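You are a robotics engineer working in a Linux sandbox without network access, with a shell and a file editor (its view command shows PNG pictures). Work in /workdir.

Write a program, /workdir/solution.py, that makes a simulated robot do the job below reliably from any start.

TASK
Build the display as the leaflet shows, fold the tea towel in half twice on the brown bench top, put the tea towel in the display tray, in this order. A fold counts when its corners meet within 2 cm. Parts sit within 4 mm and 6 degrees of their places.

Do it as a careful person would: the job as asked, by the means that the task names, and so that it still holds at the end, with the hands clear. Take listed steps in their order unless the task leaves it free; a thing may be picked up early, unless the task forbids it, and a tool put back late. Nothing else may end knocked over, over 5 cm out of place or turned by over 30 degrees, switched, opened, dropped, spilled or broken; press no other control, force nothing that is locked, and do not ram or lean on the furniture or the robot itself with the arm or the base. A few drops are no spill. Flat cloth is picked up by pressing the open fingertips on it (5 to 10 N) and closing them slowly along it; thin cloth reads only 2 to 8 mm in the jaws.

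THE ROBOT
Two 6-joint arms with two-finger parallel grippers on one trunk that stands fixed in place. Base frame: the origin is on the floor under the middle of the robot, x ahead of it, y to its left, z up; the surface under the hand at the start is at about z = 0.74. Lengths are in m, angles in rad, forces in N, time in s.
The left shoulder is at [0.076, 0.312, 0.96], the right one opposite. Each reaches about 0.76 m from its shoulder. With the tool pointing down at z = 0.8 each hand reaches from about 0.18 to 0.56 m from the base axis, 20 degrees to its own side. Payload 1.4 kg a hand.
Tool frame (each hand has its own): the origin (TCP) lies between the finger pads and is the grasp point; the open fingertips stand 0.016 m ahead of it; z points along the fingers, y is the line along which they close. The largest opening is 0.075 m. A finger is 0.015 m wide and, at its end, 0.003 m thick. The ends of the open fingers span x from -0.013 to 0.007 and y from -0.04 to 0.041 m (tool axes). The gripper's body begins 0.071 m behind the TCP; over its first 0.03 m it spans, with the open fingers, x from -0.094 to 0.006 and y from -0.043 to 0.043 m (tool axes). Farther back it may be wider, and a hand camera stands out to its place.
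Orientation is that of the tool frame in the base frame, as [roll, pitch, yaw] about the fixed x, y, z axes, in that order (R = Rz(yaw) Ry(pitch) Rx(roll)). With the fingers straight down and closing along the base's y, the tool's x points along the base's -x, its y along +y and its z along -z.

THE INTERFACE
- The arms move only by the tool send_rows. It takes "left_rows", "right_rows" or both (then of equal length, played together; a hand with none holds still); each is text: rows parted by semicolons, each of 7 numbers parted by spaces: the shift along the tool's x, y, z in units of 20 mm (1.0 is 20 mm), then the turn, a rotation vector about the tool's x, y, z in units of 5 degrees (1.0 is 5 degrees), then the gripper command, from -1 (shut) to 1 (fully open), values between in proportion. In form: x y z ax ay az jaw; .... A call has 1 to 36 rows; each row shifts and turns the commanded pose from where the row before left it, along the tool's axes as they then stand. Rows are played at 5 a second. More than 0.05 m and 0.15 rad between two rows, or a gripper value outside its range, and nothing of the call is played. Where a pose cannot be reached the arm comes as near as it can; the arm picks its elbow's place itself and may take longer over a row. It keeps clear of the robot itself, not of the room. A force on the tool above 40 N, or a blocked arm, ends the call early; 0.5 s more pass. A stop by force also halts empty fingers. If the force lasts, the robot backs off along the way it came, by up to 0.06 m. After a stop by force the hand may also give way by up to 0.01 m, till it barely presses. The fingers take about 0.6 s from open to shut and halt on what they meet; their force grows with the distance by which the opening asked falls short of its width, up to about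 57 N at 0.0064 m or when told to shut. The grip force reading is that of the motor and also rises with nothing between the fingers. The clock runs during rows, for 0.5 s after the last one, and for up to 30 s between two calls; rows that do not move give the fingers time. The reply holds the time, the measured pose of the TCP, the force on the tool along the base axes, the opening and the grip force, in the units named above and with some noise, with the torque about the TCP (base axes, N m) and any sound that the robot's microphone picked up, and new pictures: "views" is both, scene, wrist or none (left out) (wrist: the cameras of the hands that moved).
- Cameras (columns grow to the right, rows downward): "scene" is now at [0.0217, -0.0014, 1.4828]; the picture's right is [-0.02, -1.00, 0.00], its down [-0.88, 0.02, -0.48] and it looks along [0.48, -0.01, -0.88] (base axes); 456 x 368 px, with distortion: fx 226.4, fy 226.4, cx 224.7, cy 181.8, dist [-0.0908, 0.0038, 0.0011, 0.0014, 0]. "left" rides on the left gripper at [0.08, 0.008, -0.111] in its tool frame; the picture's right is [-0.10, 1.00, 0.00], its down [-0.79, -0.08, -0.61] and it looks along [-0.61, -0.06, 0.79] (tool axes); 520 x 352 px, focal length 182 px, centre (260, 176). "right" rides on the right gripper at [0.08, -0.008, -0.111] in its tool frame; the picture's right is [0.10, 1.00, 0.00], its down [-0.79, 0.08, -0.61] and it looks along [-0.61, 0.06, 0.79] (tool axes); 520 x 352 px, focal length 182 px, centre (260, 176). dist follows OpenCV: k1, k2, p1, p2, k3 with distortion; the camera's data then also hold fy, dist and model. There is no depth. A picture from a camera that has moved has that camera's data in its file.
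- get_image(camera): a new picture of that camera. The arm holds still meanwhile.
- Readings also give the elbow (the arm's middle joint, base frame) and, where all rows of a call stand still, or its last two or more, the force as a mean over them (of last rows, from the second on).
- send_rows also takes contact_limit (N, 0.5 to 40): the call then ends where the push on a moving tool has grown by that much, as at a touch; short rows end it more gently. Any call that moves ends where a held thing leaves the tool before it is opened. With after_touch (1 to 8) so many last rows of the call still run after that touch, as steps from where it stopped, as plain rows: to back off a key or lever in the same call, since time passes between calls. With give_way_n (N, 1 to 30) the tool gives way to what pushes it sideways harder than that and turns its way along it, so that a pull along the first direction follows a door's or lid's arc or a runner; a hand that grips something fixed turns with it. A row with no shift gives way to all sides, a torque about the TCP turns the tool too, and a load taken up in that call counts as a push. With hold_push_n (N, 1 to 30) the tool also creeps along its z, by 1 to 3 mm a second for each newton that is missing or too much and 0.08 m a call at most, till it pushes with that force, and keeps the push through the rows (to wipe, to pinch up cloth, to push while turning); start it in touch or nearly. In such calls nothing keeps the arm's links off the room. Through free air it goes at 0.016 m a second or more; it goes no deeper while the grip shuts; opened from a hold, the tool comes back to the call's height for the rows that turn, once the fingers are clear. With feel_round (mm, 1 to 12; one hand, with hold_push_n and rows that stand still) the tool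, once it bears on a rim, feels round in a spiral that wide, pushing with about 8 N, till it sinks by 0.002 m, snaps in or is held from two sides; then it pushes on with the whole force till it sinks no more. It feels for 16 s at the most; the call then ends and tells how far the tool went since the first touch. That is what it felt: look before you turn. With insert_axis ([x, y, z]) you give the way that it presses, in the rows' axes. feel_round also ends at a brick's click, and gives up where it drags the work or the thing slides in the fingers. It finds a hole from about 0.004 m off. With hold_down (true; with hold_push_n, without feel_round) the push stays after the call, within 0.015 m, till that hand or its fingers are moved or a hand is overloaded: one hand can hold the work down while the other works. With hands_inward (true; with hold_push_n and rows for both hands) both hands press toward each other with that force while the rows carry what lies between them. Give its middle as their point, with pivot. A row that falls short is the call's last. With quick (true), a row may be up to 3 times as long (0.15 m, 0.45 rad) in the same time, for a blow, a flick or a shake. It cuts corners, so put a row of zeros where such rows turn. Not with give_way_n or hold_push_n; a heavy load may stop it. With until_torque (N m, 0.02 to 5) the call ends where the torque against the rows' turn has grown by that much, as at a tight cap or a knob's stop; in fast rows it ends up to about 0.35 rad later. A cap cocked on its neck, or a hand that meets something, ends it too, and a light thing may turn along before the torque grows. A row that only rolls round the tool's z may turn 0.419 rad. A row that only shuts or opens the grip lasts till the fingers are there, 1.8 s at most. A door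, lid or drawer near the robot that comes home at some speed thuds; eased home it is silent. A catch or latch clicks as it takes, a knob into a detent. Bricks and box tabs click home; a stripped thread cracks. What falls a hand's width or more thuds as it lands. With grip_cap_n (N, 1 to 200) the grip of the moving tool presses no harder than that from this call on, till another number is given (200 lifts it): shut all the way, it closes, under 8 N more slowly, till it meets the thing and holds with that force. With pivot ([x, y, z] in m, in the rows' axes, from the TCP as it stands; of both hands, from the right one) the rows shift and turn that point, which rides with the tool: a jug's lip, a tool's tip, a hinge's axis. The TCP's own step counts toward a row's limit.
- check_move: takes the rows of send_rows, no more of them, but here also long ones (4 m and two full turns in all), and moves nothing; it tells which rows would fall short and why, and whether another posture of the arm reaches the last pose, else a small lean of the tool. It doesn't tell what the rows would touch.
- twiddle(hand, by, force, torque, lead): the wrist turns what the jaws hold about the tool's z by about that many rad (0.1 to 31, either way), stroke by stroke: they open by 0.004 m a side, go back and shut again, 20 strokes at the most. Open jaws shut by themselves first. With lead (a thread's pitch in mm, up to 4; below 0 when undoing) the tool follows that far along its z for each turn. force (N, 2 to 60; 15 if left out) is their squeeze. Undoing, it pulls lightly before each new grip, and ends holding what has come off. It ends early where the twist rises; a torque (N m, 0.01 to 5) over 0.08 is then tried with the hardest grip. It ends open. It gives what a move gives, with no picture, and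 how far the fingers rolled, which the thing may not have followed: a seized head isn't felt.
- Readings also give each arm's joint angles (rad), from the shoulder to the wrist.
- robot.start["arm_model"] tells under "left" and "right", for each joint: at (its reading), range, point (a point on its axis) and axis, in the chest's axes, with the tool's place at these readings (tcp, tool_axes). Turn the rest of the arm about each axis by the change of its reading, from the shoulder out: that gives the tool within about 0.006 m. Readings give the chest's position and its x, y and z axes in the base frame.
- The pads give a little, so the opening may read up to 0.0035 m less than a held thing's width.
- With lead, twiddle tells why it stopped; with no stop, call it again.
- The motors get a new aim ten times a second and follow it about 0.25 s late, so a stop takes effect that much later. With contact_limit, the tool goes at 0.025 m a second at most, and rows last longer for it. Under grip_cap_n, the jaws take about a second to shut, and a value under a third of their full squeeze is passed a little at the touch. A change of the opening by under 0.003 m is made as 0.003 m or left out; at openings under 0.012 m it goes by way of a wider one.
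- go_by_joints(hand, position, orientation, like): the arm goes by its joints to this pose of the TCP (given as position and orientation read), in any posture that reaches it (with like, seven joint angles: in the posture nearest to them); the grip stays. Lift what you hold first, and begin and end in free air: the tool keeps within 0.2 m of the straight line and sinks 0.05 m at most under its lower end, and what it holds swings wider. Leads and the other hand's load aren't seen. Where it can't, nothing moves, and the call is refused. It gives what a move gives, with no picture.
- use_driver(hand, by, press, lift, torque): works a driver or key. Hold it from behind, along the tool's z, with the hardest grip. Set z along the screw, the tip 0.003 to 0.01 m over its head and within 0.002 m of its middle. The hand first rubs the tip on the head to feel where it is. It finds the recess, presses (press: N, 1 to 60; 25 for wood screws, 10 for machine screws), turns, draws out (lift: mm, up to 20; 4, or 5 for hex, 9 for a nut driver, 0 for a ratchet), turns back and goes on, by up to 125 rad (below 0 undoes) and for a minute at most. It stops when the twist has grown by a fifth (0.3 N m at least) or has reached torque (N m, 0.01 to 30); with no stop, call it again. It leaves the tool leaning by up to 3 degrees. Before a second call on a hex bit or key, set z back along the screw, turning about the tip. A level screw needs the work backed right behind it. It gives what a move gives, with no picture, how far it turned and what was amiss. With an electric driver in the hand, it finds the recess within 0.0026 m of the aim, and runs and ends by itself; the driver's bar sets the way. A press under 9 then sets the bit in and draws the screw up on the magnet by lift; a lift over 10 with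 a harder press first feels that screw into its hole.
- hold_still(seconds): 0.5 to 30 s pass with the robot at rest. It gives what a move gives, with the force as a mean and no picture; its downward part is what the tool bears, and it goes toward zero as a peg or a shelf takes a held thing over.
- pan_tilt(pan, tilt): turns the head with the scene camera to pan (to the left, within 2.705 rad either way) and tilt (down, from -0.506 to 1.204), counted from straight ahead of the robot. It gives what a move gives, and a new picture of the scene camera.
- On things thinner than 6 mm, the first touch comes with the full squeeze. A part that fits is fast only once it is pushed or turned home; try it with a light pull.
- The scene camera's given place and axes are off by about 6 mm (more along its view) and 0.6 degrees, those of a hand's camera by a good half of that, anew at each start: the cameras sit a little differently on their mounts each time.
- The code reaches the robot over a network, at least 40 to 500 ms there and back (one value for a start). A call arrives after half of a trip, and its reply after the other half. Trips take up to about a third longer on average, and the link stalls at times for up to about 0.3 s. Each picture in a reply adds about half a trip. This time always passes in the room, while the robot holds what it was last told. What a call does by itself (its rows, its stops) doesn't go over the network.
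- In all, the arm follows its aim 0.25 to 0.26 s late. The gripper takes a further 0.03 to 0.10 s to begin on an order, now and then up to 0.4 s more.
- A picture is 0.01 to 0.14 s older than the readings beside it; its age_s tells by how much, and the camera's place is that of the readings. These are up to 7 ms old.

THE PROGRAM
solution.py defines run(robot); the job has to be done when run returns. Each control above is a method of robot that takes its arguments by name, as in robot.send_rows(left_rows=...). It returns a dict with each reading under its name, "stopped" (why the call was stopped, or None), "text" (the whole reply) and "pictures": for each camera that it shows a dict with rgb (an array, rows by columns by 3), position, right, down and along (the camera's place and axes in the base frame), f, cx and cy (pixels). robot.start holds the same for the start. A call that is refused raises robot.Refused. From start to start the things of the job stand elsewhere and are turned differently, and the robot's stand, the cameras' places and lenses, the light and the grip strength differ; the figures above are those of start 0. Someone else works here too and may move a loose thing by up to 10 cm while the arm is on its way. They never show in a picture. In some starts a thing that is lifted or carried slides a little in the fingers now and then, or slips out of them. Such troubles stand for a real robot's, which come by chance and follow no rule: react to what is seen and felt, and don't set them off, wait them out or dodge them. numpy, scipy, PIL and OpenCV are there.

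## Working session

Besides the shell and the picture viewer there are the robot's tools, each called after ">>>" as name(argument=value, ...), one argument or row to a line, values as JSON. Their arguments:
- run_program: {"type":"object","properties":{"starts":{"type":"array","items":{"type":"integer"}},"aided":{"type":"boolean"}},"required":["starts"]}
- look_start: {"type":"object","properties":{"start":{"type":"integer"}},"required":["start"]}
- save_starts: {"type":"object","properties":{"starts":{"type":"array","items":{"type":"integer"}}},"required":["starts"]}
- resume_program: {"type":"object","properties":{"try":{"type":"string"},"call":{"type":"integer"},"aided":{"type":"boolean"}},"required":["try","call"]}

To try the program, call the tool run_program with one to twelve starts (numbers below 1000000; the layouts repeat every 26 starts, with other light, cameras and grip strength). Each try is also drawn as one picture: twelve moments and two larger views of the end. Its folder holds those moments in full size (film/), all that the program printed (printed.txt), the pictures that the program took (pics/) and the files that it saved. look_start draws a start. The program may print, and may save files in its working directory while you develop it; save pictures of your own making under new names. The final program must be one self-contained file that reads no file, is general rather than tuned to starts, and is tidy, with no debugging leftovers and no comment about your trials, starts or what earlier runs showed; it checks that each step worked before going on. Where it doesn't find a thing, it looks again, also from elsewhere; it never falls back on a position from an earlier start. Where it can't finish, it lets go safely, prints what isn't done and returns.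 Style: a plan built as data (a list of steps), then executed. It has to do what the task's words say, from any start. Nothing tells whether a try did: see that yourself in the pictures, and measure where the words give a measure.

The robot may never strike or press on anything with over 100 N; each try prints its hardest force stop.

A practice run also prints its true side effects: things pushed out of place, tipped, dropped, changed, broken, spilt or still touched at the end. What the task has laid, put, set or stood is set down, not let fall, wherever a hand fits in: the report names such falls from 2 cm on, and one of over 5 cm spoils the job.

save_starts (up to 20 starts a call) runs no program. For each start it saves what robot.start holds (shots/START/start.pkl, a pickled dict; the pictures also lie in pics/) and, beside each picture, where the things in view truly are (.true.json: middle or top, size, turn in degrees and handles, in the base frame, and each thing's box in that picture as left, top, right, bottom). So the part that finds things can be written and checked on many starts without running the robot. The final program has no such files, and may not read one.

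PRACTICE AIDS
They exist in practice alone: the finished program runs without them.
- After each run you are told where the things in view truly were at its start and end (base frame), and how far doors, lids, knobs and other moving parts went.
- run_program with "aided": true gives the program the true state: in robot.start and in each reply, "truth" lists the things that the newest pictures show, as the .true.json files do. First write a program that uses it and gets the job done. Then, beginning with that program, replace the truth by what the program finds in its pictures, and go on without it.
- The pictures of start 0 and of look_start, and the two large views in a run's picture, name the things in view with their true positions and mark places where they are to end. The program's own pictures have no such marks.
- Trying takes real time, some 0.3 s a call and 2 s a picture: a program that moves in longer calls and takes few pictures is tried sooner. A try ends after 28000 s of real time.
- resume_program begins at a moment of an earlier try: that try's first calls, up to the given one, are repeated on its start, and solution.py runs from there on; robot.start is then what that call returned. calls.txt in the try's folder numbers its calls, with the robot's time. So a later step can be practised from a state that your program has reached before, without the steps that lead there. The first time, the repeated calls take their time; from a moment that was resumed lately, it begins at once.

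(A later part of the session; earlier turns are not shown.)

```bash
cd /workdir && cat src/h_rig.py src/i_world.py
```

```text
OPENING = 0.075
DEAD_BAND = np.radians([[-0.53, -1.45, -0.9, -0.9, -0.7, -0.7], [0.5, 1.2, 0.6, 0.7, 0.6, 0.65]])
BACKLASH = np.radians([0.16, 0, 0, 0, 0, 0])
SLACK = spread(1.5, 0.35)


class Trouble(Exception):
    """A step did not work out."""


def jaw_for(width):
    return float(np.clip(2 * width / OPENING - 1, -1, 1))


def motor_pose(reply, side):
    return pose(reply[side + "_position"], Rotation.from_euler("xyz", reply[side + "_orientation"]).as_matrix())


def joint_readings(reply, side):
    """The six joint angles, taken from the tool's pose where that gives them more finely."""
    q = np.delete(np.array(reply[side + "_joint angles"], float), 2)
    finer = ik(side, motor_pose(reply, side))
    return finer if finer is not None and np.abs(finer - q).max() < 0.004 else q


class Arm:
    """One arm: what its motors report, the aim that it was last given, and its calibrated frames."""

    def __init__(self, side, belief, start):
        self.side, self.belief = side, belief
        self.joints = Joints(belief, side, joint_readings(start, side))
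        self.hand = Frame(belief, self.joints, pose(), SLACK)
        mount = inv(motor_pose(start, side)) @ stated_pose(start["pictures"][side])
        self.camera = Frame(belief, self.hand, mount, spread(3.0, 0.4))
        self.aim, self.aim_known, self.jaw, self.holding = self.q, True, 1.0, 0.0
        self.band, self.way, self.turned = DEAD_BAND.copy(), np.zeros(6), self.q
        self.read(start)

    @property
    def q(self):
        return self.joints.q

    @property
    def tool(self):
        return self.hand.T

    def read(self, reply):
        """Takes new readings; the farther the arm has gone, the less is known of its slack."""
        motors = joint_readings(reply, self.side)
        q = self.turned = np.clip(self.turned, motors - BACKLASH, motors + BACKLASH)
        gone = np.linalg.norm(q - self.q)
        if gone > 0.003:
            keep = np.exp(-gone / 0.7)
            self.hand.local = blend(pose(), self.hand.local, keep)
            self.belief.forget(self.hand, SLACK * (1.02 - keep ** 2), keep)
        self.joints.q = q
        self.width = reply[self.side + "_gripper_width"]
        self.force = np.array(reply[self.side + "_contact_force"])

    def solve(self, T):
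        """The motor readings at which the tool truly stands at T, or None."""
        q = ik(self.side, inv(self.joints.parent.T) @ T @ inv(self.hand.local))
        return None if q is None else q - self.joints.local

    def need(self, T):
        q = self.solve(T)
        if q is None:
            raise Trouble(f"the {self.side} arm cannot reach {T[:3, 3].round(3)}")
        return q

    def ease(self, T):
        """How far (rad) the arm stays from its limits and from full stretch with the tool at T."""
        q = self.solve(T)
        if q is None:
            return -1.0
        return min((q - Q_LOW).min(), (Q_HIGH - q).min(), 0.5 * (q[2] - FORE_BEND - 0.15))

    def comfort(self, T):
        """Rates a pose: higher away from the limits and with a straighter wrist."""
        ease = self.ease(T)
        return ease if ease < 0 else min(ease, 0.35) - 0.05 * np.abs(self.solve(T)[4:] - (np.pi / 2, 0)).sum()

    def tool_at(self, q):
        return self.joints.parent.T @ fk(self.side, q + self.joints.local) @ self.hand.local

    def solids(self, q, width):
        """The hand's and the links' solids at these joint angles; the upper arm comes last."""
        base = self.joints.parent.T
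        return (hand_solids(self.side, self.tool_at(q), width)
                + [(s, base @ T) for s, T in link_solids(self.side, q + self.joints.local)])

    def aims_for(self, qs):
        """Aims that lead each joint by its friction band, so that the arm itself follows qs."""
        aims, here, self.way = [], self.q, np.zeros(6)
        idle = np.radians(0.12)
        lead = np.clip(self.aim - self.q, self.band[0] + idle, self.band[1] - idle)
        for q in qs:
            going = np.abs(q - here) > np.radians(0.07)
            way = np.where(going, np.sign(q - here), self.way)
            self.way, self.turned = way, np.where(way != self.way, here, self.turned)
            here = np.where(going, q, here)
            aims.append(here + np.where(self.way == 0, lead, np.where(self.way > 0, self.band[1], self.band[0])))
        return aims

    def learn(self):
        """After a move through free air, the lead of each joint that was to move shows its band's edge."""
        for edge, way in enumerate((-1, 1)):
            change = np.where(self.way == way, self.aim - self.q - self.band[edge], 0)
            self.band[edge] += change
            self.band[1 - edge] += 0.4 * change
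        self.band = np.clip(self.band, DEAD_BAND - np.radians(0.9), DEAD_BAND + np.radians(0.9))


class Rig:
    """Both arms and the calls that move them."""

    def __init__(self, robot, belief):
        self.robot = robot
        self.arm = {side: Arm(side, belief, robot.start) for side in SIDE}
        self.stopped, self.text = None, ""

    def take(self, reply):
        for arm in self.arm.values():
            arm.read(reply)
        self.stopped, self.text = reply["stopped"], reply["text"]
        return reply

    def rows_for(self, aims, jaws):
        """Joint aims and jaw commands, cut into steps that the robot accepts."""
        count = max(len(a) for a in aims.values())
        tracks, rows = {}, {side: [] for side in aims}
        for side, a in aims.items():
            arm = self.arm[side]
            j = list(jaws.get(side, [arm.jaw]))
            tracks[side] = [np.r_[arm.aim, arm.jaw]] + [np.r_[a[min(k, len(a) - 1)], j[min(k, len(j) - 1)]]
                                                        for k in range(count)]
        for k in range(count):
            gaps = [gap(fk(side, t[k]), fk(side, t[k + 1])) for side, t in tracks.items()]
            parts = 1 + int(max(max(d / 0.042, a / 0.13) for d, a in gaps))
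            for side, t in tracks.items():
                rows[side] += list(np.linspace(t[k], t[k + 1], parts + 1)[1:])
        return rows

    def play(self, aims, jaws=None, **options):
        """Sends joint aims, one list per arm. Returns whether all of them were played."""
        rows = self.rows_for(aims, jaws or {})
        for first in range(0, len(rows[next(iter(rows))]), 36):
            text = {}
            for side in rows:
                poses = [fk(side, self.arm[side].aim)] + [fk(side, row) for row in rows[side][first:first + 36]]
                lines = []
                for A, B, row in zip(poses, poses[1:], rows[side][first:]):
                    D = inv(A) @ B
                    numbers = [*(D[:3, 3] / 0.02), *(rotvec(D[:3, :3]) / np.radians(5)), np.clip(row[6], -1, 1)]
                    lines.append(" ".join(f"{v:.5f}" for v in numbers))
                text[side + "_rows"] = "; ".join(lines)
            self.take(self.robot.send_rows(**text, **options))
            for side in rows:
                arm, last = self.arm[side], rows[side][first:first + 36][-1]
                arm.aim, arm.jaw = last[:6], last[6]
                if self.stopped or "hold_push_n" in options:
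                    arm.aim, arm.aim_known = arm.q, False
            if self.stopped:
                return False
        return True

    def resync(self, side):
        """Gives the arm its own place as its aim, after a call that left the aim unknown."""
        arm = self.arm[side]
        q, M = arm.q, fk(side, arm.q)
        angles = Rotation.from_matrix(M[:3, :3]).as_euler("xyz")
        self.take(self.robot.go_by_joints(hand=side, position=M[:3, 3].tolist(), orientation=angles.tolist(),
                                          like=np.insert(q, 2, 0.0).tolist()))
        arm.aim, arm.aim_known, arm.band = q, True, DEAD_BAND.copy()

    def track(self, paths, jaws=None, free=True, **options):
        """Moves the arms through lists of joint angles; `free` says that they touch nothing."""
        aims = {side: self.arm[side].aims_for(qs) for side, qs in paths.items()}
        done = self.play({side: a + a[-1:] for side, a in aims.items()}, jaws, **options)
        if done and free:
            for side in paths:
                self.arm[side].learn()
        return done

    def follow(self, paths, **options):
        """Moves the tools through lists of poses."""
        return self.track({side: [self.arm[side].need(T) for T in poses] for side, poses in paths.items()}, **options)

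    def move(self, side, T, stride=0.02, turn=0.1, **options):
        return self.follow({side: line(self.arm[side].tool, T, stride, turn)}, **options)

    def settle(self, goals, within=0.001, tries=4):
        """Corrects small misses of the tools in free air."""
        for _ in range(tries):
            off = {side: [T] for side, T in goals.items() if np.dot(gap(self.arm[side].tool, T), (1, 0.06)) > within}
            if not off:
                return
            self.follow(off)

    def set_jaws(self, widths, rows=1, rest=3, **options):
        jaws = {s: np.linspace(self.arm[s].jaw, jaw_for(w), rows + 1)[1:] for s, w in widths.items()}
        return self.play({s: [self.arm[s].aim] * (rows + rest) for s in widths}, jaws, **options)


STANDING = spread(np.array([12, 12, 0.3]), np.array([0.05, 0.05, 6]))
UNEVEN = spread(np.array([2, 2, 1]), np.array([1.5, 1.5, 3]))
SEATED = spread(np.array([0.5, 0.4, 0.4]), np.array([1.2, 1.2, 1.2]))
JAW_SHADE = slabs((-0.06, 0.005, -0.02, 0.02, -0.06), (-0.06, 0.005, -0.02, 0.02, 0.016))
FINGERTIP = np.array([0.0047, 0.002, 0.0164])


class Thing(Frame):
    """A rigid thing in the room."""

    def __init__(self, belief, name, shape):
        super().__init__(belief, None, pose(), STANDING)
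        self.name, self.shape, self.known, self.play = name, shape, False, STANDING

    def put(self, parent, T, doubt, play):
        """Believes the thing to be at T, fixed to a parent; `play` is how far it may come to shift there."""
        self.reset(parent, T, doubt)
        self.known, self.play = True, play

    @property
    def solids(self):
        return placed(self.shape.solids, self.T) if self.known else []

    @property
    def middle(self):
        return apply(self.T, self.shape.middle)


def doubt_about(point, R, doubt, T):
    """A doubt given about a point along the axes R, in the axes of a thing at T."""
    A = np.linalg.solve(twist_map(T), twist_map(pose(point, R)))
    return A @ doubt @ A.T


def on_bench(T, rest=pose()):
    """The pose near T at which a thing lies flat on the bench, in one of its ways to rest."""
    flat = pose(UP * BENCH_Z, rz(heading_of(T[:3, :3] @ rest[0, :3]))) @ rest
    return shifted(flat, (T - flat)[:3, 3] * (1, 1, 0))


class Sighting:
    """Points of a frame and the pixels at which they were seen."""

    def __init__(self, points, uv):
        self.points, self.uv = np.repeat(points, 2, 0), np.repeat(uv, 2, 0)
        self.normals, self.weights = np.tile(np.eye(2), (len(uv), 1)), np.full(2 * len(uv), 1 / 0.4 ** 2)


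class World:
    """What is known of the robot and the things around it, and how pictures add to that."""

    def __init__(self, robot):
        self.belief = Belief()
        self.rig = Rig(robot, self.belief)
        self.arm = self.rig.arm
        self.neck = Frame(self.belief, None, stated_pose(robot.start["pictures"]["scene"]), spread(0.5, 0.05))
        self.head = Frame(self.belief, self.neck, pose(), spread(np.array([6, 6, 10]), 0.6))
        self.things = [Thing(self.belief, name, shape) for name, shape in (
            ("leaflet", LEAFLET), ("tray", TRAY), ("post block", BLOCK), ("sign", SIGN), ("label", LABEL),
            ("hoop", HOOP), ("first post", POST), ("second post", POST))]
        self.leaflet, self.tray, self.block, self.sign, self.label, self.hoop, *self.posts = self.things
        self.towel, self.rail_votes = None, 0.0

    def picture(self, camera):
        picture = self.rig.robot.get_image(camera=camera)["pictures"][camera]
        return View(picture, self.head if camera == "scene" else self.arm[camera].camera)

    def turn_head(self, pan, tilt):
        picture = self.rig.take(self.rig.robot.pan_tilt(pan=pan, tilt=tilt))["pictures"]["scene"]
        self.neck.local = stated_pose(picture)
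        return View(picture, self.head)

    def screens(self, view, thing=None):
        """Everything that can hide a thing in this view."""
        out = [(s, T, 0.001) for other in self.things if other is not thing for s, T in other.solids]
        out += [(s, T, 0.004) for s, T in BEAM[:1]]
        for arm in self.arm.values():
            if view.camera is arm.camera:
                out += [(s, T, 0.002) for s, T in fingers(arm.tool, arm.width) + placed(PALM, arm.tool)]
                if thing and thing.shape is POST and thing.parent is arm.hand:
                    out.append((JAW_SHADE, arm.tool, 0.0))
            else:
                out += [(s, T, 0.004) for s, T in arm.solids(arm.q, arm.width)]
        return out

    def sight_fingertips(self, side):
        """Calibrates where the hand's camera sits from its open fingertips before a light wall."""
        arm, view = self.arm[side], self.picture(side)
        tips = np.array([FINGERTIP * (1, s, 1) + (0, s * arm.width / 2, 0) for s in (-1, 1)])
        grey, found = view.rgb.mean(2), []
        offsets = np.stack(np.meshgrid(*[np.arange(-14, 14, 0.25)] * 2), -1)
        for tip in tips:
            guess, back = view.project(apply(arm.tool, [tip, tip - (0.01, 0, 0.02)]))
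            patch = sample(grey, guess + offsets)
            labels, _ = ndimage.label(patch < (np.percentile(patch, 3) + np.percentile(patch, 70)) / 2)
            finger = offsets[labels == 1 + np.bincount(labels.ravel(), minlength=2)[1:].argmax()]
            if not len(finger):
                return False
            reach = finger @ unit(guess - back)
            found.append(guess + finger[reach > reach.max() - 0.6].mean(0))
        return self.belief.fuse(view, arm.hand, Sighting(tips, np.array(found)), 20)

    def see(self, view, thing):
        """Refines the pose of a thing near where it is believed. Returns whether it was recognised, None if hidden."""
        shape, screens = thing.shape, self.screens(view, thing)
        shown, whole = (len(in_sight(view, shape, thing.T, some)[0]) for some in (screens, []))
        if not thing.known or shown < max(15, 0.3 * whole):
            return None
        doubt = self.belief.between(thing, view.camera) + spread(0.7, 0.4)
        match = Match(view, shape, anneal(view, shape, thing.T, 2 * doubt, screens), doubt, screens)
        if match.quality < 0.75:
            wide = doubt + thing.play
            moved = Match(view, shape, anneal(view, shape, thing.T, wide, screens), wide, screens)
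            if moved.good and moved.merit > match.merit + 0.18:
                self.belief.forget(thing, thing.play, 1.0)
                match = moved
        if match.good and not self.belief.fuse(view, thing, match, 35):
            self.belief.forget(thing, thing.play, 1.0)
            return self.belief.fuse(view, thing, match, 70)
        return match.good if match.count >= 15 else None

    def orient_tray(self, view):
        """Counts what a picture tells about which end of the tray has the rail, and turns the belief if need be."""
        tray, screens = self.tray, self.screens(view, self.tray)
        for sign, T in ((1, tray.T), (-1, tray.T @ pose(R=rz(np.pi)))):
            holes, rail = (apply(T, [(x, RAIL_Y, RAIL_Z) for x in xs]) for xs in ((-HOLE_X, -0.02, 0.02, HOLE_X), (-0.09, 0.09)))
            uv = view.project(np.r_[holes, rail])
            if view.shows(uv).all() and not hidden(view.T[:3, 3], holes, screens).any():
                light = sample(view.tones(), uv)[:, 2]
                self.rail_votes += sign * (light[4:].mean() - light[:4].mean() - 0.2)
        if self.rail_votes < 0:
            tray.put(None, tray.T @ pose(R=rz(np.pi)), STANDING, STANDING)
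            self.rail_votes *= -1
            self.see(view, tray)

    def seeds(self, view, thing, rest, near, radius):
        """Spots on the bench where the picture has the colour of a thing that rests this way."""
        shape, cell = thing.shape, 0.005
        z = BENCH_Z + apply(rest, shape.middle)[2]
        xs, ys = np.arange(0.12, 0.95, cell), np.arange(-0.85, 0.85, cell)
        P = np.stack(np.meshgrid(xs, ys, [z], indexing="ij"), -1).reshape(-1, 3)
        uv = view.project(P)
        tint, blue = (sample(view.tint(colour), uv) * view.shows(uv) for colour in (shape.colour, "blue"))
        size = 0.15 * np.ptp(shape.corners, axis=0).max() / cell
        blobs = (ndimage.gaussian_filter((tint - blue).reshape(len(xs), -1), size)
                 - 1.8 * ndimage.gaussian_filter(tint.reshape(len(xs), -1), 4 * size))
        peaks = ((blobs == ndimage.maximum_filter(blobs, 7)) & (blobs > 0.02)).ravel()
        peaks = np.nonzero(peaks & (np.linalg.norm(P[:, :2] - near[:2], axis=1) < radius))[0]
        peaks = peaks[~hidden(view.T[:3, 3], P[peaks], self.screens(view, thing))]
        return P[peaks[np.argsort(-blobs.ravel()[peaks])[:10]]]

    def find(self, view, thing, near, radius, any_way=False, seeds=None):
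        """Searches a part of the bench for a thing. Returns whether it was found."""
        shape, screens, guesses = thing.shape, self.screens(view, thing), []
        size = np.ptp(shape.corners, axis=0).max()
        shifts = lattice((-0.12 * size, 0.12 * size), (-0.12 * size, 0.12 * size), (0, 0), (7, 7, 1))
        for rest in shape.rests if any_way else shape.rests[:1]:
            for seed in self.seeds(view, thing, rest, near, radius) if seeds is None else seeds:
                tries = []
                for yaw in np.radians(np.arange(0, 360, 12)):
                    T = pose(R=rz(yaw)) @ rest
                    T = shifted(T, seed - apply(T, shape.middle))
                    scores = rate(view, shape, T, np.c_[shifts @ T[:3, :3], 0 * shifts], screens, 2.0)
                    tries.append((scores.max(), shifted(T, shifts[scores.argmax()]), rest))
                guesses += sorted(tries, key=lambda guess: -guess[0])[:3]
        best, others = None, [s for other in self.things if other is not thing and not other.parent for s in other.solids]
        for _, T, rest in sorted(guesses, key=lambda guess: -guess[0])[:6]:
            play = doubt_about(apply(T, shape.middle), np.eye(3), STANDING + any_way * UNEVEN, T)
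            doubt = play + doubt_about(apply(T, shape.middle), np.eye(3), spread(np.array([30 * size] * 2 + [2]), 0.6), T)
            T = anneal(view, shape, T, doubt, screens)
            for start in (T, T @ pose(R=rz(np.pi))) if shape is TRAY else (T,):
                match = Match(view, shape, start, doubt, screens)
                if match.good and match.score > 0.8 and (best is None or match.score > best[0].score) and (
                        any_way or clearance(placed(shape.solids, match.T), others) > -0.004):
                    best = match, on_bench(match.T, rest), play
        if best is None:
            return False
        thing.put(None, best[1], best[2], best[2])
        self.belief.fuse(view, thing, best[0])
        return True

    def cloth_map(self, view, cell):
        """The bench from above: places, how blue each one is, and whether the picture shows it."""
        xs, ys = np.arange(0.1, 0.9, cell), np.arange(-0.8, 0.7, cell)
        P = np.stack(np.meshgrid(xs, ys, [BENCH_Z + 0.002], indexing="ij"), -1)[:, :, 0]
        uv = view.project(P)
        shown = view.shows(uv)
        shown[shown] = ~hidden(view.T[:3, 3], P[shown], self.screens(view))
        return P, uv, shown

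    def find_towel(self, view):
        """Finds the towel's rough outline as the largest patch with its blue in it."""
        P, uv, shown = self.cloth_map(view, 0.004)
        blue = (sample(view.tint("blue"), uv) > 0.6) & shown
        pale = ndimage.binary_opening((sample(view.tones(), uv)[..., 0] > 0.33) & shown)
        labels, count = ndimage.label(pale & ndimage.binary_dilation(blue, iterations=4))
        votes = np.bincount(labels[blue], minlength=count + 2)[1:]
        if votes.max() < 300:
            return False
        self.towel = cv2.convexHull(P[labels == 1 + votes.argmax()][:, :2].astype(np.float32))[:, 0].astype(float)
        return True
```

```bash
cd /workdir && cat src/j_moves.py src/k_survey.py src/f_shapes.py
```

```text
OTHER = {"left": "right", "right": "left"}
SIGHT = np.array([-np.sin(0.26), 0, np.cos(0.26)])
EYE = np.array([0.08, 0, -0.111])


def viewpoint(target, distance, heading, tilt):
    """The tool pose at which the hand's camera sees a target just past the fingers."""
    R = tool_axes(heading, tilt)
    return pose(target - R @ (SIGHT * distance + EYE), R)


def drawn_back(T, distance):
    return T @ pose([0, 0, -distance])


def grow_trees(start, goal, passable):
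    """Joint angles that lead from start to goal, found by growing a tree from each end; or None."""
    rng, trees = np.random.default_rng(0), [[[start]], [[goal]]]
    low = np.maximum(np.minimum(start, goal) - 0.8, Q_LOW + (0.05, 0.05, 0.45, 0.05, 0.05, 0.05))
    high = np.minimum(np.maximum(start, goal) + 0.8, Q_HIGH - 0.05)

    def nearest(tree, q):
        return min(tree, key=lambda branch: np.linalg.norm((branch[-1] - q) * (3, 3, 2, 1, 1, 0.7)))

    for k in range(500):
        aim = rng.uniform(low, high)
        branch = nearest(trees[k % 2], aim)
        q = branch[-1] + (aim - branch[-1]) * rng.uniform(0.05, 0.5)
        if passable(branch[-1], q):
            trees[k % 2].append(branch + [q])
            other = nearest(trees[1 - k % 2], q)
            if passable(q, other[-1]):
                way, stops = (branch + [q] + other[::-1])[::1 - 2 * (k % 2)], [start]
                while len(way) > 1:
                    way = way[next((j for j in range(len(way) - 1, 1, -1) if passable(way[0], way[j])), 1):]
                    stops.append(way[0])
                return stops
    return None


class Mover:
    """Moves the arms through the room without touching what is known to be there."""

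    def __init__(self, world):
        self.world, self.rig, self.arm = world, world.rig, world.arm
        self.care = 1.0

    def held(self, side):
        return [thing for thing in self.world.things if thing.parent is self.arm[side].hand]

    def obstacles(self, side, ignore=(), other_arm=True):
        other, held = self.arm[OTHER[side]], self.held(side)
        things = [s for thing in self.world.things if thing not in ignore and thing not in held for s in thing.solids]
        return things + BENCH + BEAM + (other.solids(other.q, other.width) if other_arm else [])

    def room(self, side, q, obstacles, width=None, enough=0.03, load=True):
        """The least distance of the arm, and what it holds, from the obstacles at these joint angles."""
        arm = self.arm[side]
        solids = arm.solids(q, arm.width if width is None else width)
        held = [s for thing in self.held(side) if load for s in placed(thing.shape.solids, arm.tool_at(q) @ thing.local)]
        return min(clearance(solids[:-1] + held, obstacles, enough), clearance(solids[:-3] + held, solids[-1:], enough))

    def fits(self, side, T, obstacles, margin, ease=0.1, **options):
        """Whether a pose keeps its margins to obstacles and limits; both shrink with `care` when a plan is hard to find."""
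        arm, margin = self.arm[side], max(margin * self.care, 0.0005)
        return arm.ease(T) > ease * self.care and self.room(side, arm.solve(T), obstacles, enough=margin, **options) >= margin

    def within_reach(self, side, T):
        """The pose, drawn in toward the shoulder as far as needed."""
        inward = unit((arm_base(side) - T[:3, 3]) * (1, 1, 0))
        for _ in range(20):
            if self.arm[side].ease(T) > 0.1:
                break
            T = shifted(T, inward * 0.015)
        return T

    def route(self, side, T):
        """A clear way to a pose, as joint angles, or None."""
        arm, obstacles = self.arm[side], self.obstacles(side)
        ends, poses = [arm.q, arm.need(T)], [arm.tool, T]
        rooms = [self.room(side, q, obstacles) for q in ends]

        def steps(a, b):
            count = 1 + int(max(gap(arm.tool_at(a), arm.tool_at(b))[0] / 0.025, np.abs(b - a).max() / 0.1))
            return list(np.linspace(a, b, count + 1)[1:])

        def clear(q):
            away = [np.dot(gap(arm.tool_at(q), P), (1, 0.05)) for P in poses]
            need = min(margin, *(room - 0.003 + 12 * margin * d for room, d in zip(rooms, away)))
            return self.room(side, q, obstacles, enough=max(need, 0.001)) >= need

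        def passable(a, b):
            path = steps(a, b)
            return all(clear(q) for q in path[3::4] + path[1::4] + path[::2])

        for margin in (0.025, 0.012):
            stops = None
            for lifts in ((), (0.04, 0.04), (0.1, 0.03), (0.03, 0.1), (0.1, 0.1), (0.17, 0.17)):
                detour = [self.within_reach(side, shifted(P, UP * lift)) for P, lift in zip(poses, lifts)]
                if all(arm.ease(P) > 0.02 for P in detour):
                    way = [ends[0], *map(arm.solve, detour), ends[1]]
                    if all(map(passable, way, way[1:])):
                        stops = way
                        break
            stops = stops or grow_trees(*ends, passable)
            if stops:
                return [q for a, b in zip(stops, stops[1:]) for q in steps(a, b)]
        return None

    def go(self, side, T):
        """Goes to a pose through free air."""
        if not self.arm[side].aim_known:
            self.rig.resync(side)
        path = self.route(side, T)
        if path is None:
            raise Trouble(f"no clear way for the {side} arm")
        before = path[-2] if len(path) > 1 else self.arm[side].q
        path[-1:] = [before + (path[-1] - before) * share for share in (0.6, 0.9, 1.0)]
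        if not self.rig.track({side: path}):
            raise Trouble(f"the {side} arm was stopped: {self.rig.stopped}")

    def park(self, side):
        """Takes a hand out to its own side, clear of the head's view."""
        self.go(side, pose([0.36, -0.56 * SIDE[side], 1.1], tool_axes(-0.35 * SIDE[side], 1.3)))

    def make_way(self, side, place):
        """Parks a hand that is near a place where the other one is to work."""
        if np.linalg.norm((self.arm[side].tool[:3, 3] - place)[:2]) < 0.35:
            self.park(side)

    def viewpoints(self, side, target, wishes, more_obstacles=()):
        """Clear poses near the wished (distance, heading from the shoulder's, tilt) that look at a target."""
        outward, obstacles = heading_of(target - arm_base(side)), self.obstacles(side) + list(more_obstacles)
        for distance, heading, tilt in wishes:
            for more in (0, 0.04, 0.08, 0.14):
                T = self.within_reach(side, viewpoint(target, distance + more, outward + heading, tilt + more))
                if self.fits(side, T, obstacles, 0.03):
                    yield T
                    break


CALIBRATION_VIEWS = [(0.3, 0, 0.6), (0.27, 0.9, 0.35), (0.27, 0, -0.15), (0.27, -0.9, 0.35), (0.24, 0, 0.2)]
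BLOCK_PLACES = (0.05, -0.06, -0.015)


class Surveyor(Mover):
    """Looks for things and keeps track of them."""

    def look(self, camera, things):
        """Takes a picture and returns those of the things that it confirms."""
        view = self.world.picture(camera)
        return [thing for thing in things if self.world.see(view, thing)]

    def calibrate_cameras(self):
        self.rig.set_jaws({side: OPENING for side in SIDE})
        for side in SIDE:
            self.park(side)
            for turn in (0.3, -0.6, 0.9, None):
                if self.world.sight_fingertips(side):
                    break
                if turn is None:
                    raise Trouble(f"the {side} fingertips cannot be made out")
                self.go(side, self.arm[side].tool @ pose(R=rx(turn * 0.5) @ ry(0.1)))

    def fill_block(self, view):
        """Tells the block's ends apart by the hoop, and puts the hoop and the posts in their holes."""
        world, block = self.world, self.world.block
        scores = [rate(view, HOOP, block.T @ pose([s * BLOCK_PLACES[0], 0, 0.004]), np.zeros((1, 6)), [], 1.2)[0]
                  for s in (1, -1)]
        if scores[1] > scores[0]:
            block.reset(None, block.T @ pose(R=rz(np.pi)), STANDING)
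        for thing, x in zip([world.hoop, *world.posts], BLOCK_PLACES):
            thing.put(block, block.T @ pose([x, 0, 0.004]), SEATED, SEATED)

    def find_missing(self, view):
        world = self.world
        if world.towel is None and not world.find_towel(view):
            return
        middle = np.r_[(world.towel.min(0) + world.towel.max(0)) / 2, BENCH_Z]
        if not world.leaflet.known:
            behind = lattice((0.28, 0.46), (-0.08, 0.08), (0.133, 0.133), (3, 3, 1)) + middle
            world.find(view, world.leaflet, middle, 1.0, seeds=behind)
        for thing in (world.tray, world.block, world.sign, world.label):
            if not thing.known and world.find(view, thing, middle, 0.72) and thing is world.block:
                self.fill_block(view)
        if world.tray.known:
            world.orient_tray(view)

    def missing(self):
        return [thing.name for thing in self.world.things[1:] if not thing.known] + ["towel"] * (self.world.towel is None)

    def survey(self):
        """Finds everything with the head, or else with the hands' cameras."""
        world = self.world
        for pan in (0.0, 0.3, -0.3):
            self.find_missing(world.turn_head(pan, 1.1))
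            if not self.missing():
                break
        if pan:
            world.turn_head(0.0, 1.1)
        for side in SIDE:
            for y in (0.45, 0.25) if self.missing() else ():
                for T in self.viewpoints(side, np.array([0.45, -SIDE[side] * y, BENCH_Z]), [(0.42, 0, 0.3)]):
                    self.go(side, T)
                    self.find_missing(world.picture(side))
        if self.missing():
            raise Trouble("not found: " + ", ".join(self.missing()))

    def calibrate_arm(self, side):
        """Looks at the things on one side from several postures, which shows the joints' offsets."""
        world = self.world
        things = [world.tray] if side == "right" else [world.block, world.sign, world.label, world.hoop, *world.posts]
        target = np.mean([thing.middle for thing in things[:4]], 0)
        good = 0
        for T in self.viewpoints(side, target, CALIBRATION_VIEWS):
            self.go(side, T)
            view = world.picture(side)
            seen = [thing for thing in things if world.see(view, thing)]
            good += bool(seen)
            if world.tray in seen:
                world.orient_tray(view)
        if good < 2:
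            raise Trouble(f"the {side} camera recognises too little")

    def confirm(self, camera, thing):
        """Makes sure in a new picture that a thing is where it is believed, or finds it close by."""
        world, view = self.world, self.world.picture(camera)
        hosts = [thing]
        while isinstance(hosts[0].parent, Thing):
            hosts.insert(0, hosts[0].parent)
        seen = [world.see(view, host) for host in hosts]
        if seen[0] is False and hosts[0].parent is None and not seen[-1]:
            before = hosts[0].T
            if world.find(view, hosts[0], hosts[0].middle, 0.16):
                if hosts[0] is not world.tray and hosts[0].T[:3, 0] @ before[:3, 0] < 0:
                    hosts[0].put(None, hosts[0].T @ pose(R=rz(np.pi)), STANDING, STANDING)
                seen = [world.see(view, host) for host in hosts]
        if seen[-1] is False:
            raise Trouble(f"the {thing.name} is not where it was")

    def locate(self, thing):
        """Makes sure with the head's camera, or else with a hand's, where a thing is."""
        try:
            self.confirm("scene", thing)
        except Trouble:
            side = "left" if thing.middle[1] > -0.1 else "right"
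            self.make_way(OTHER[side], thing.middle)
            for T in islice(self.viewpoints(side, thing.middle, CALIBRATION_VIEWS), 1):
                self.go(side, T)
            self.confirm(side, thing)


def stroke(a, b, radius=0.0, spacing=0.005):
    """Edge points along a line, as rows of place, tangent and the radius of a rod around it."""
    length = np.linalg.norm(np.subtract(b, a))
    count = max(2, round((length - 0.004) / spacing))
    t = np.linspace(0.002 / length, 1 - 0.002 / length, 2 * count + 1)[1::2, None]
    return np.c_[a + np.subtract(b, a) * t, np.tile([*unit(np.subtract(b, a)), radius], (count, 1))]


def circle(T, size, radius=0.0, count=16):
    a = np.arange(count) * 2 * np.pi / count
    out = np.c_[np.cos(a), np.sin(a), 0 * a]
    return np.c_[apply(T, out * size), np.cross(UP, out) @ T[:3, :3].T, np.full(count, radius)]


def loop(x, y0, y1, z, spacing=0.005):
    corners = [(-x, y0, z), (x, y0, z), (x, y1, z), (-x, y1, z)]
    return np.vstack([stroke(corners[k - 1], corners[k], 0, spacing) for k in range(4)])


def creases(solid, spacing=0.005):
    return np.vstack([stroke(a, b, 0, spacing) for a, b in solid.edges])


def dowel_edges(z0, z1):
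    return np.vstack([stroke((0, 0, z0), (0, 0, z1), s * DOWEL, 0.004) for s in (-1, 1)])


def lattice(x, y, z, counts):
    axes = [np.linspace(low, high, n) for (low, high), n in zip((x, y, z), counts)]
    return np.stack(np.meshgrid(*axes), -1).reshape(-1, 3)


class Shape:
    """A kind of thing in its own frame (origin under its middle): bodies, edges, colour and ways to rest."""

    def __init__(self, solids, edges, colour, core, rests=()):
        self.solids, self.edges, self.colour, self.core = solids, np.vstack(edges), colour, core
        self.corners = np.vstack([s.corners for s in solids])
        self.middle = (self.corners.min(0) + self.corners.max(0)) / 2
        self.rests = [pose([0, 0, -(self.corners @ R[2]).min()], R) for R in (np.eye(3), *rests)]

    def outline(self, eye):
        """The edge points that the shape itself does not hide from an eye, and their tangents."""
        P, tangents = self.edges[:, :3], self.edges[:, 3:6]
        aside = np.cross(tangents, P - eye)
        P = P + aside * self.edges[:, 6:] / (np.linalg.norm(aside, axis=1, keepdims=True) + 1e-9)
        seen = ~np.any([s.hides(eye, P, -0.0009) for s in self.solids], 0)
        return P[seen], tangents[seen]


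BENCH_Z = 0.74
DOWEL = 0.006
RAIL_Y, RAIL_Z, HOLE_X = 0.150, 0.028, 0.060
RING = pose([0, 0, 0.057], rx(np.pi / 2))
FLAT = (rx(np.pi / 2), rx(-np.pi / 2))
LABEL_BODY, SIGN_BODY, BLOCK_BODY = box(0.07, 0.012, 0, 0.046), box(0.17, 0.02, 0, 0.05), box(0.17, 0.05, 0, 0.022)

LABEL = Shape([LABEL_BODY], [creases(LABEL_BODY, 0.004)], "cream",
              lattice((-0.03, 0.03), (-0.003, 0.003), (0.004, 0.042), (5, 2, 3)), FLAT)
SIGN = Shape([SIGN_BODY], [creases(SIGN_BODY), circle(pose([0, 0, 0.05]), 0.0064)], "green",
             lattice((-0.08, 0.08), (-0.006, 0.006), (0.004, 0.046), (8, 2, 2)), FLAT)
BLOCK = Shape([BLOCK_BODY], [creases(BLOCK_BODY)], "khaki",
              lattice((-0.08, 0.08), (-0.02, 0.02), (0.004, 0.018), (8, 2, 2)))
POST = Shape([rod((0, 0, 0), (0, 0, 0.11), DOWEL, 12)],
             [dowel_edges(0, 0.11)] + [circle(pose([0, 0, z]), 0.0053, 0, 12) for z in (0, 0.11)], "dark wood",
             lattice((0, 0), (0, 0), (0.005, 0.105), (1, 1, 14)), FLAT[:1])
HOOP = Shape([rod((0, -0.004, 0.057), (0, 0.004, 0.057), 0.03, 16), rod((0, 0, 0), (0, 0, 0.028), DOWEL, 12)],
             [circle(RING, 0.027, s * 0.004, 36) for s in (-1, 1)] + [dowel_edges(0, 0.028), circle(pose(), 0.0053, 0, 12)],
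             "pink", circle(RING, 0.015, 0, 12)[:, :3], FLAT)
TRAY = Shape([box(0.235, 0.324, 0, 0.005)] + [
    slabs((x0, x1, y0, y1, 0), (x0, x1, y0, y1, RAIL_Z)) for x0, x1, y0, y1 in (
        (-0.1175, 0.1175, 0.132, 0.162), (-0.1175, 0.1175, -0.162, -0.156),
        (-0.1175, -0.1115, -0.162, 0.162), (0.1115, 0.1175, -0.162, 0.162))],
    [loop(0.1175, -0.162, 0.162, z, 0.012) for z in (0, RAIL_Z)]
    + [loop(0.1115, -0.156, 0.132, z, 0.016) for z in (0.005, RAIL_Z)]
    + [loop(0.036, RAIL_Y - 0.0066, RAIL_Y + 0.0066, RAIL_Z, 0.004)]
    + [circle(pose([s * HOLE_X, RAIL_Y, RAIL_Z]), 0.0063) for s in (-1, 1)], "pine",
    lattice((-0.1, 0.1), (-0.145, 0.125), (0.015, 0.015), (5, 6, 1)))
LEAFLET = Shape([slabs((-0.21, 0.21, -0.097, 0.097, 0), (-0.21, 0.21, -0.004, 0.004, 0.265))],
                [loop(0.21, -0.097, 0.097, 0, 0.01)]
                + [stroke((x, y, 0), (x, y / 2, 0.135), 0, 0.01) for x in (-0.21, 0.21) for y in (-0.097, 0.097)],
                "cream", lattice((-0.2, 0.2), (-0.08, 0.08), (0.03, 0.03), (10, 3, 1)))
BENCH = [(slabs((0.1, 1.1, -1.0, 1.0, BENCH_Z - 0.1), (0.1, 1.1, -1.0, 1.0, BENCH_Z - 0.004)), pose())]
BEAM = [(slabs((-0.12, 0.158, -0.42, 0.42, 0.815), (-0.12, 0.158, -0.42, 0.42, 0.892)), pose()),
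        (rod((-0.03, 0, 0.89), (-0.03, 0, 1.45), 0.05), pose())]
```

```bash
cd /workdir && cat src/d_view.py src/e_belief.py src/g_match.py
```

```text
# Colours against the bench's own, as means and widths of blueness, pinkness and log brightness.
COLOURS = {
    "bench": ((0.02, 0.0, 0.03), (0.09, 0.04, 0.22)),
    "pine": ((-0.04, -0.17, 0.42), (0.10, 0.06, 0.22)),
    "khaki": ((0.27, -0.10, 0.35), (0.08, 0.04, 0.25)),
    "cream": ((0.50, -0.03, 0.65), (0.11, 0.05, 0.28)),
    "green": ((0.60, -0.16, -0.28), (0.12, 0.06, 0.35)),
    "dark wood": ((-0.13, 0.0, -0.67), (0.13, 0.07, 0.2)),
    "pink": ((0.05, 0.85, -0.15), (0.2, 0.3, 0.35)),
    "blue": ((0.95, 0.10, 0.35), (0.22, 0.08, 0.3)),
    "grey": ((0.52, 0.02, -0.6), (0.12, 0.05, 0.35)),
}


def sample(image, uv):
    """Bilinear samples of an image at an array of pixels."""
    flat = np.asarray(uv, np.float32).reshape(-1, 2)
    grid = np.r_[flat, np.zeros((512 - len(flat) % 512, 2), np.float32)].reshape(-1, 512, 2)
    out = cv2.remap(image, grid, None, cv2.INTER_LINEAR, borderMode=cv2.BORDER_REPLICATE)
    return out.reshape((-1,) + image.shape[2:])[:len(flat)].reshape(uv.shape[:-1] + image.shape[2:])


def stated_pose(picture):
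    axes = np.array([picture["right"], picture["down"], picture["along"]], float).T
    return pose(picture["position"], Rotation.from_matrix(axes).as_matrix())


class View:
    """A picture with the lens that took it and the frame of its camera."""

    def __init__(self, picture, camera):
        self.rgb = np.asarray(picture["rgb"], np.float32)
        self.height, self.width = self.rgb.shape[:2]
        self.camera = camera
        self.f = np.array([picture["f"], picture.get("fy", picture["f"])], float)
        self.centre = np.array([picture["cx"], picture["cy"]], float) - 0.5
        self.dist = np.asarray(picture.get("dist", np.zeros(5)), float)
        self.slopes, self.tints, self.shades = {}, {}, None

    @property
    def T(self):
        return self.camera.T

    def pixels(self, P):
        """Pixels of points given in the camera's frame."""
        xy = np.where(P[..., 2:] > 0.01, P[..., :2] / np.maximum(P[..., 2:], 0.01), 9.0)
        if self.dist.any():
            k1, k2, p1, p2, k3 = self.dist
            x, y = xy[..., 0], xy[..., 1]
            r2 = np.minimum(x * x + y * y, 3.0)
            k = 1 + r2 * (k1 + r2 * (k2 + r2 * k3))
            xy = np.stack([x * k + 2 * p1 * x * y + p2 * (r2 + 2 * x * x),
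                           y * k + p1 * (r2 + 2 * y * y) + 2 * p2 * x * y], -1)
        return xy * self.f + self.centre

    def project(self, P):
        return self.pixels(apply(inv(self.T), P))

    def on_level(self, uv, z):
        """Where the rays through these pixels meet a level plane."""
        K = np.array([[self.f[0], 0, self.centre[0]], [0, self.f[1], self.centre[1]], [0, 0, 1]])
        xy = cv2.undistortPoints(np.asarray(uv, float).reshape(-1, 1, 2), K, self.dist).reshape(-1, 2)
        T = self.T
        d = np.c_[xy, np.ones(len(xy))] @ T[:3, :3].T
        return T[:3, 3] + d * ((z - T[2, 3]) / np.minimum(d[:, 2], -1e-3))[:, None]

    def shows(self, uv, border=3):
        return ((uv > border) & (uv < np.array([self.width, self.height]) - 1 - border)).all(-1)

    def across(self, P, tangents):
        """Pixels of edge points in the camera's frame, and the edges' normals in the picture."""
        uv = self.pixels(P)
        t = self.pixels(P + tangents * 1e-3) - uv
        t /= np.linalg.norm(t, axis=-1, keepdims=True) + 1e-9
        return uv, np.stack([-t[..., 1], t[..., 0]], -1)

    def contrast(self, uv, normals, blur):
        """How fast the colour changes along and across the normals, per pixel."""
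        if blur not in self.slopes:
            smooth = cv2.GaussianBlur(self.rgb, (0, 0), blur)
            self.slopes[blur] = [cv2.Sobel(smooth, cv2.CV_32F, dx, 1 - dx, ksize=1) / 2 for dx in (1, 0)]
        gx, gy = (sample(g, uv) for g in self.slopes[blur])
        nx, ny = normals[..., :1], normals[..., 1:]
        return np.linalg.norm(gx * nx + gy * ny, axis=-1), np.linalg.norm(gx * ny - gy * nx, axis=-1)

    def tones(self):
        """Blueness, pinkness and log brightness of each pixel against the bench's."""
        if self.shades is None:
            r, g, b = np.moveaxis(np.log(cv2.GaussianBlur(self.rgb, (0, 0), 0.7) + 4), -1, 0)
            tones = np.dstack([b - r, r + b - 2 * g, g])
            uv = self.project(lattice((0.2, 0.9), (-0.7, 0.7), (BENCH_Z, BENCH_Z), (70, 140, 1)))
            seen = sample(tones, uv[self.shows(uv)])
            wood = np.array([-0.73, -0.01, 4.55], np.float32)
            for width in (0.09, 0.06):
                brown = (np.abs(seen - wood) < (0.22, width, 0.7)).all(1)
                if brown.sum() > 40:
                    wood = np.median(seen[brown], 0)
            self.shades = tones - wood
        return self.shades

    def tint(self, colour):
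        """For each pixel, how likely it has this colour rather than another."""
        if not self.tints:
            odds = {name: (1 + (((self.tones() - np.float32(mean)) / np.float32(width)) ** 2).sum(-1) / 8) ** -5.5
                    for name, (mean, width) in COLOURS.items()}
            total = sum(odds.values()) + 0.004
            self.tints = {name: value / total for name, value in odds.items()}
        return self.tints[colour]


def step(d):
    """The pose of a small shift and turn."""
    return pose(d[:3], rot(d[3:]))


def twist_map(T):
    """Turns a small shift and turn in a frame's own axes into a twist in the base frame."""
    R = T[:3, :3]
    return np.block([[R, np.cross(T[:3, 3], R.T).T], [np.zeros((3, 3)), R]])


def spread(mm, degrees):
    """A covariance from standard deviations along and about the three axes."""
    return np.diag(np.r_[np.ones(3) * mm / 1000, np.ones(3) * np.radians(degrees)] ** 2)


class Frame:
    """A pose that hangs on a parent frame and is known up to six small errors."""

    def __init__(self, belief, parent, local, doubt):
        self.belief, self.parent, self.local = belief, parent, local
        self.slot = belief.enrol(self)
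        belief.forget(self, doubt)

    @property
    def T(self):
        return self.parent.T @ self.local if self.parent else self.local

    def twist(self):
        J = self.parent.twist() if self.parent else np.zeros((6, len(self.belief.cov)))
        J[:, self.slot] += twist_map(self.T)
        return J

    def nudge(self, d):
        self.local = self.local @ step(d)

    def reset(self, parent, T, doubt):
        self.parent, self.local = parent, inv(parent.T) @ T if parent else T
        self.belief.forget(self, doubt)


class Joints(Frame):
    """The tool's frame as the joints give it; its six errors are their offsets."""

    def __init__(self, belief, side, q):
        self.side, self.q = side, q
        base = Frame(belief, None, pose(), spread(15, 0.05))
        super().__init__(belief, base, np.zeros(6), np.diag(np.radians([0.25, 1, 1.7, 3, 1.2, 2.5]) ** 2))
        belief.assume(np.linalg.solve(twist_map(self.T), self.twist())[:3], 0.003)

    @property
    def T(self):
        return self.parent.T @ fk(self.side, self.q + self.local)

    def twist(self):
        J, back = self.parent.twist(), inv(self.T)
        for k in range(6):
            D = self.parent.T @ fk(self.side, self.q + self.local + np.eye(6)[k] * 1e-6) @ back
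            J[:, self.slot.start + k] = np.r_[D[:3, 3], D[2, 1], D[0, 2], D[1, 0]] / 1e-6
        return J

    def nudge(self, d):
        self.local = self.local + d


def edge_errors(view, C, points, uv, normals):
    """How far model points miss their measured edges, and how that changes with the model's pose."""
    P = apply(C, points)
    here = view.pixels(P)
    slide = np.stack([((view.pixels(P + C[:3, k] * 1e-5) - here) * normals).sum(1) / 1e-5 for k in range(3)], 1)
    return ((uv - here) * normals).sum(1), np.c_[slide, np.cross(points, slide)]


class Belief:
    """One Gaussian over the errors of all frames: arms, cameras and things."""

    def __init__(self):
        self.frames, self.cov = [], np.zeros((0, 0))

    def enrol(self, frame):
        self.frames.append(frame)
        self.cov = np.pad(self.cov, (0, 6))
        return slice(len(self.cov) - 6, len(self.cov))

    def forget(self, frame, doubt, keep=0.0):
        """Keeps only a share of what is known about a frame's own error, and adds doubt."""
        self.cov[frame.slot] *= keep
        self.cov[:, frame.slot] *= keep
        self.cov[frame.slot, frame.slot] += doubt

    def assume(self, A, sigma):
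        """Takes it that the errors, weighed by the rows of A, cancel to within sigma."""
        PA = self.cov @ A.T
        self.cov = self.cov - PA @ np.linalg.solve(A @ PA + np.eye(len(A)) * sigma ** 2, PA.T)

    def lever(self, frame, other):
        """How the errors move a frame against another one, in its own axes."""
        return np.linalg.solve(twist_map(frame.T), frame.twist() - other.twist())

    def between(self, frame, other):
        A = self.lever(frame, other)
        return A @ self.cov @ A.T

    def fuse(self, view, frame, match, limit=np.inf):
        """Takes measured edges in, unless they surprise by more than the limit."""
        before = [f.local for f in self.frames]
        prior, x = np.linalg.inv(self.cov), np.zeros(len(self.cov))
        for _ in range(4):
            r, G = edge_errors(view, inv(view.T) @ frame.T, match.points, match.uv, match.normals)
            A, W = self.lever(frame, view.camera), match.weights[:, None]
            H = prior + A.T @ (G.T @ (G * W)) @ A
            dx = np.linalg.solve(H, A.T @ ((G * W).T @ r) - prior @ x)
            x += dx
            for f in self.frames:
                f.nudge(dx[f.slot])
        self.surprise = x @ prior @ x
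        if not self.surprise < limit:
            for f, local in zip(self.frames, before):
                f.local = local
            return False
        cov = np.linalg.inv(H)
        self.cov = (cov + cov.T) / 2
        return True


def hidden(eye, P, screens):
    """Which points lie behind any of the screens: placed solids, each with a margin."""
    out = np.zeros(len(P), bool)
    if len(P):
        middle = P.mean(0)
        ray, size = middle - eye, np.linalg.norm(P - middle, axis=1).max()
        for solid, T, grow in screens:
            c = apply(T, solid.middle) - eye
            if np.linalg.norm(c - ray * np.clip(c @ ray / (ray @ ray), 0, 1)) < solid.radius + size + grow:
                back = inv(T)
                out |= solid.hides(apply(back, eye), apply(back, P), grow)
    return out


def in_sight(view, shape, T, screens):
    """The edge points and tangents of a placed shape that the picture should show."""
    eye = view.T[:3, 3]
    P, tangents = shape.outline(apply(inv(T), eye))
    world = apply(T, P)
    keep = view.shows(view.project(world)) & ~hidden(eye, world, screens)
    return P[keep], tangents[keep]


def rate(view, shape, T, steps, screens, blur):
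    """How well edges and colour fit the picture after each of these small steps from T."""
    P, tangents = in_sight(view, shape, T, screens)
    if len(P) < 8:
        return np.zeros(len(steps))
    every = 1 + len(P) // 90
    P, tangents = P[::every], tangents[::every]
    core = shape.core[~hidden(view.T[:3, 3], apply(T, shape.core), screens)]
    C = inv(view.T) @ T
    R = C[:3, :3] @ Rotation.from_rotvec(steps[:, 3:]).as_matrix()
    t = apply(C, steps[:, :3])[:, None]
    uv, normals = view.across(P @ R.transpose(0, 2, 1) + t, tangents @ R.transpose(0, 2, 1))
    along, aside = view.contrast(uv, normals, blur)
    score = (np.tanh(np.maximum(along - aside, 0) * (blur + 0.6) / 25) * view.shows(uv)).mean(1)
    if len(core):
        uv = view.pixels(core @ R.transpose(0, 2, 1) + t)
        score += 0.7 * (sample(view.tint(shape.colour), uv) * view.shows(uv)).mean(1)
    return score


def anneal(view, shape, T, doubt, screens):
    """Searches round T, as far as the doubt goes, for the pose that fits the picture best."""
    rng = np.random.default_rng(0)
    mean, cov, weigh = np.zeros(6), doubt, np.linalg.inv(doubt)
    for blur, count in ((2.0, 900), (2.0, 400), (1.2, 400), (1.2, 300), (0.7, 300)):
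        steps = rng.standard_normal((count, 6)) @ np.linalg.cholesky(cov).T
        steps[0] = 0
        score = rate(view, shape, T @ step(mean), steps, screens, blur)
        score -= 0.004 * np.einsum("ni,ij,nj->n", steps + mean, weigh, steps + mean)
        best = steps[np.argsort(-score)[:25]]
        mean, cov = mean + best[:3].mean(0), 0.8 * np.cov(best.T) + 0.1 * cov
    return T @ step(mean)


class Match:
    """A shape's edges as found in a picture, starting from a pose near the true one."""

    def __init__(self, view, shape, T, doubt, screens):
        self.T, self.quality, self.count, self.score, self.good = T, 0.0, 0, 0.0, False
        prior, x = np.linalg.inv(doubt), np.zeros(6)
        for reach in (4, 3, 2, 1.5):
            self.points, tangents = in_sight(view, shape, self.T, screens)
            if len(self.points) < 8:
                self.count = 0
                return
            C = inv(view.T) @ self.T
            uv, self.normals = view.across(apply(C, self.points), tangents @ C[:3, :3].T)
            self.uv, trust = self.nearest_edges(view, uv, self.normals, reach)
            self.count = len(uv)
            worth = min(1.0, 60 / self.count) / 0.6 ** 2
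            for _ in range(3):
                r, G = edge_errors(view, inv(view.T) @ self.T, self.points, self.uv, self.normals)
                self.weights = worth * trust / (1 + (r / (0.3 * reach)) ** 2)
                W = self.weights[:, None]
                dx = np.linalg.solve(prior + G.T @ (G * W), (G * W).T @ r - prior @ x)
                self.T, x = self.T @ step(dx), x + dx
        self.quality = np.mean((np.abs(r) < 0.8) * np.minimum(1, 2 * trust))
        self.score = rate(view, shape, self.T, np.zeros((1, 6)), screens, 0.7)[0]
        self.good = self.count >= 15 and self.quality > 0.45 and self.score > 0.6

    @property
    def merit(self):
        return self.score + 0.6 * self.quality

    @staticmethod
    def nearest_edges(view, uv, normals, reach):
        """The likeliest edge along each normal, and how far it can be trusted."""
        offsets = np.arange(-reach - 0.5, reach + 0.6, 0.5)
        line = uv[:, None] + normals[:, None] * offsets[:, None]
        beside = np.c_[normals[:, 1], -normals[:, 0]][:, None] * 0.8
        along, aside = np.mean([view.contrast(line + k * beside, normals[:, None], 0.6) for k in (-1, 0, 1)], 0)
        inner = along[:, 1:-1]
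        peaks = (inner >= along[:, :-2]) & (inner > along[:, 2:]) & (inner > 1.3 * aside[:, 1:-1])
        merit = peaks * np.sqrt(inner) * np.exp(-0.5 * (offsets[1:-1] / reach) ** 2)
        rows, k = np.arange(len(uv)), merit.argmax(1) + 1
        a, b, c = along[rows, k - 1], along[rows, k], along[rows, k + 1]
        shift = offsets[k] + 0.5 * np.clip(0.5 * (a - c) / np.minimum(a - 2 * b + c, -1e-6), -1, 1)
        return uv + normals * shift[:, None], (merit.max(1) > 0) * np.clip((b - 3) / 15, 0, 1)
```

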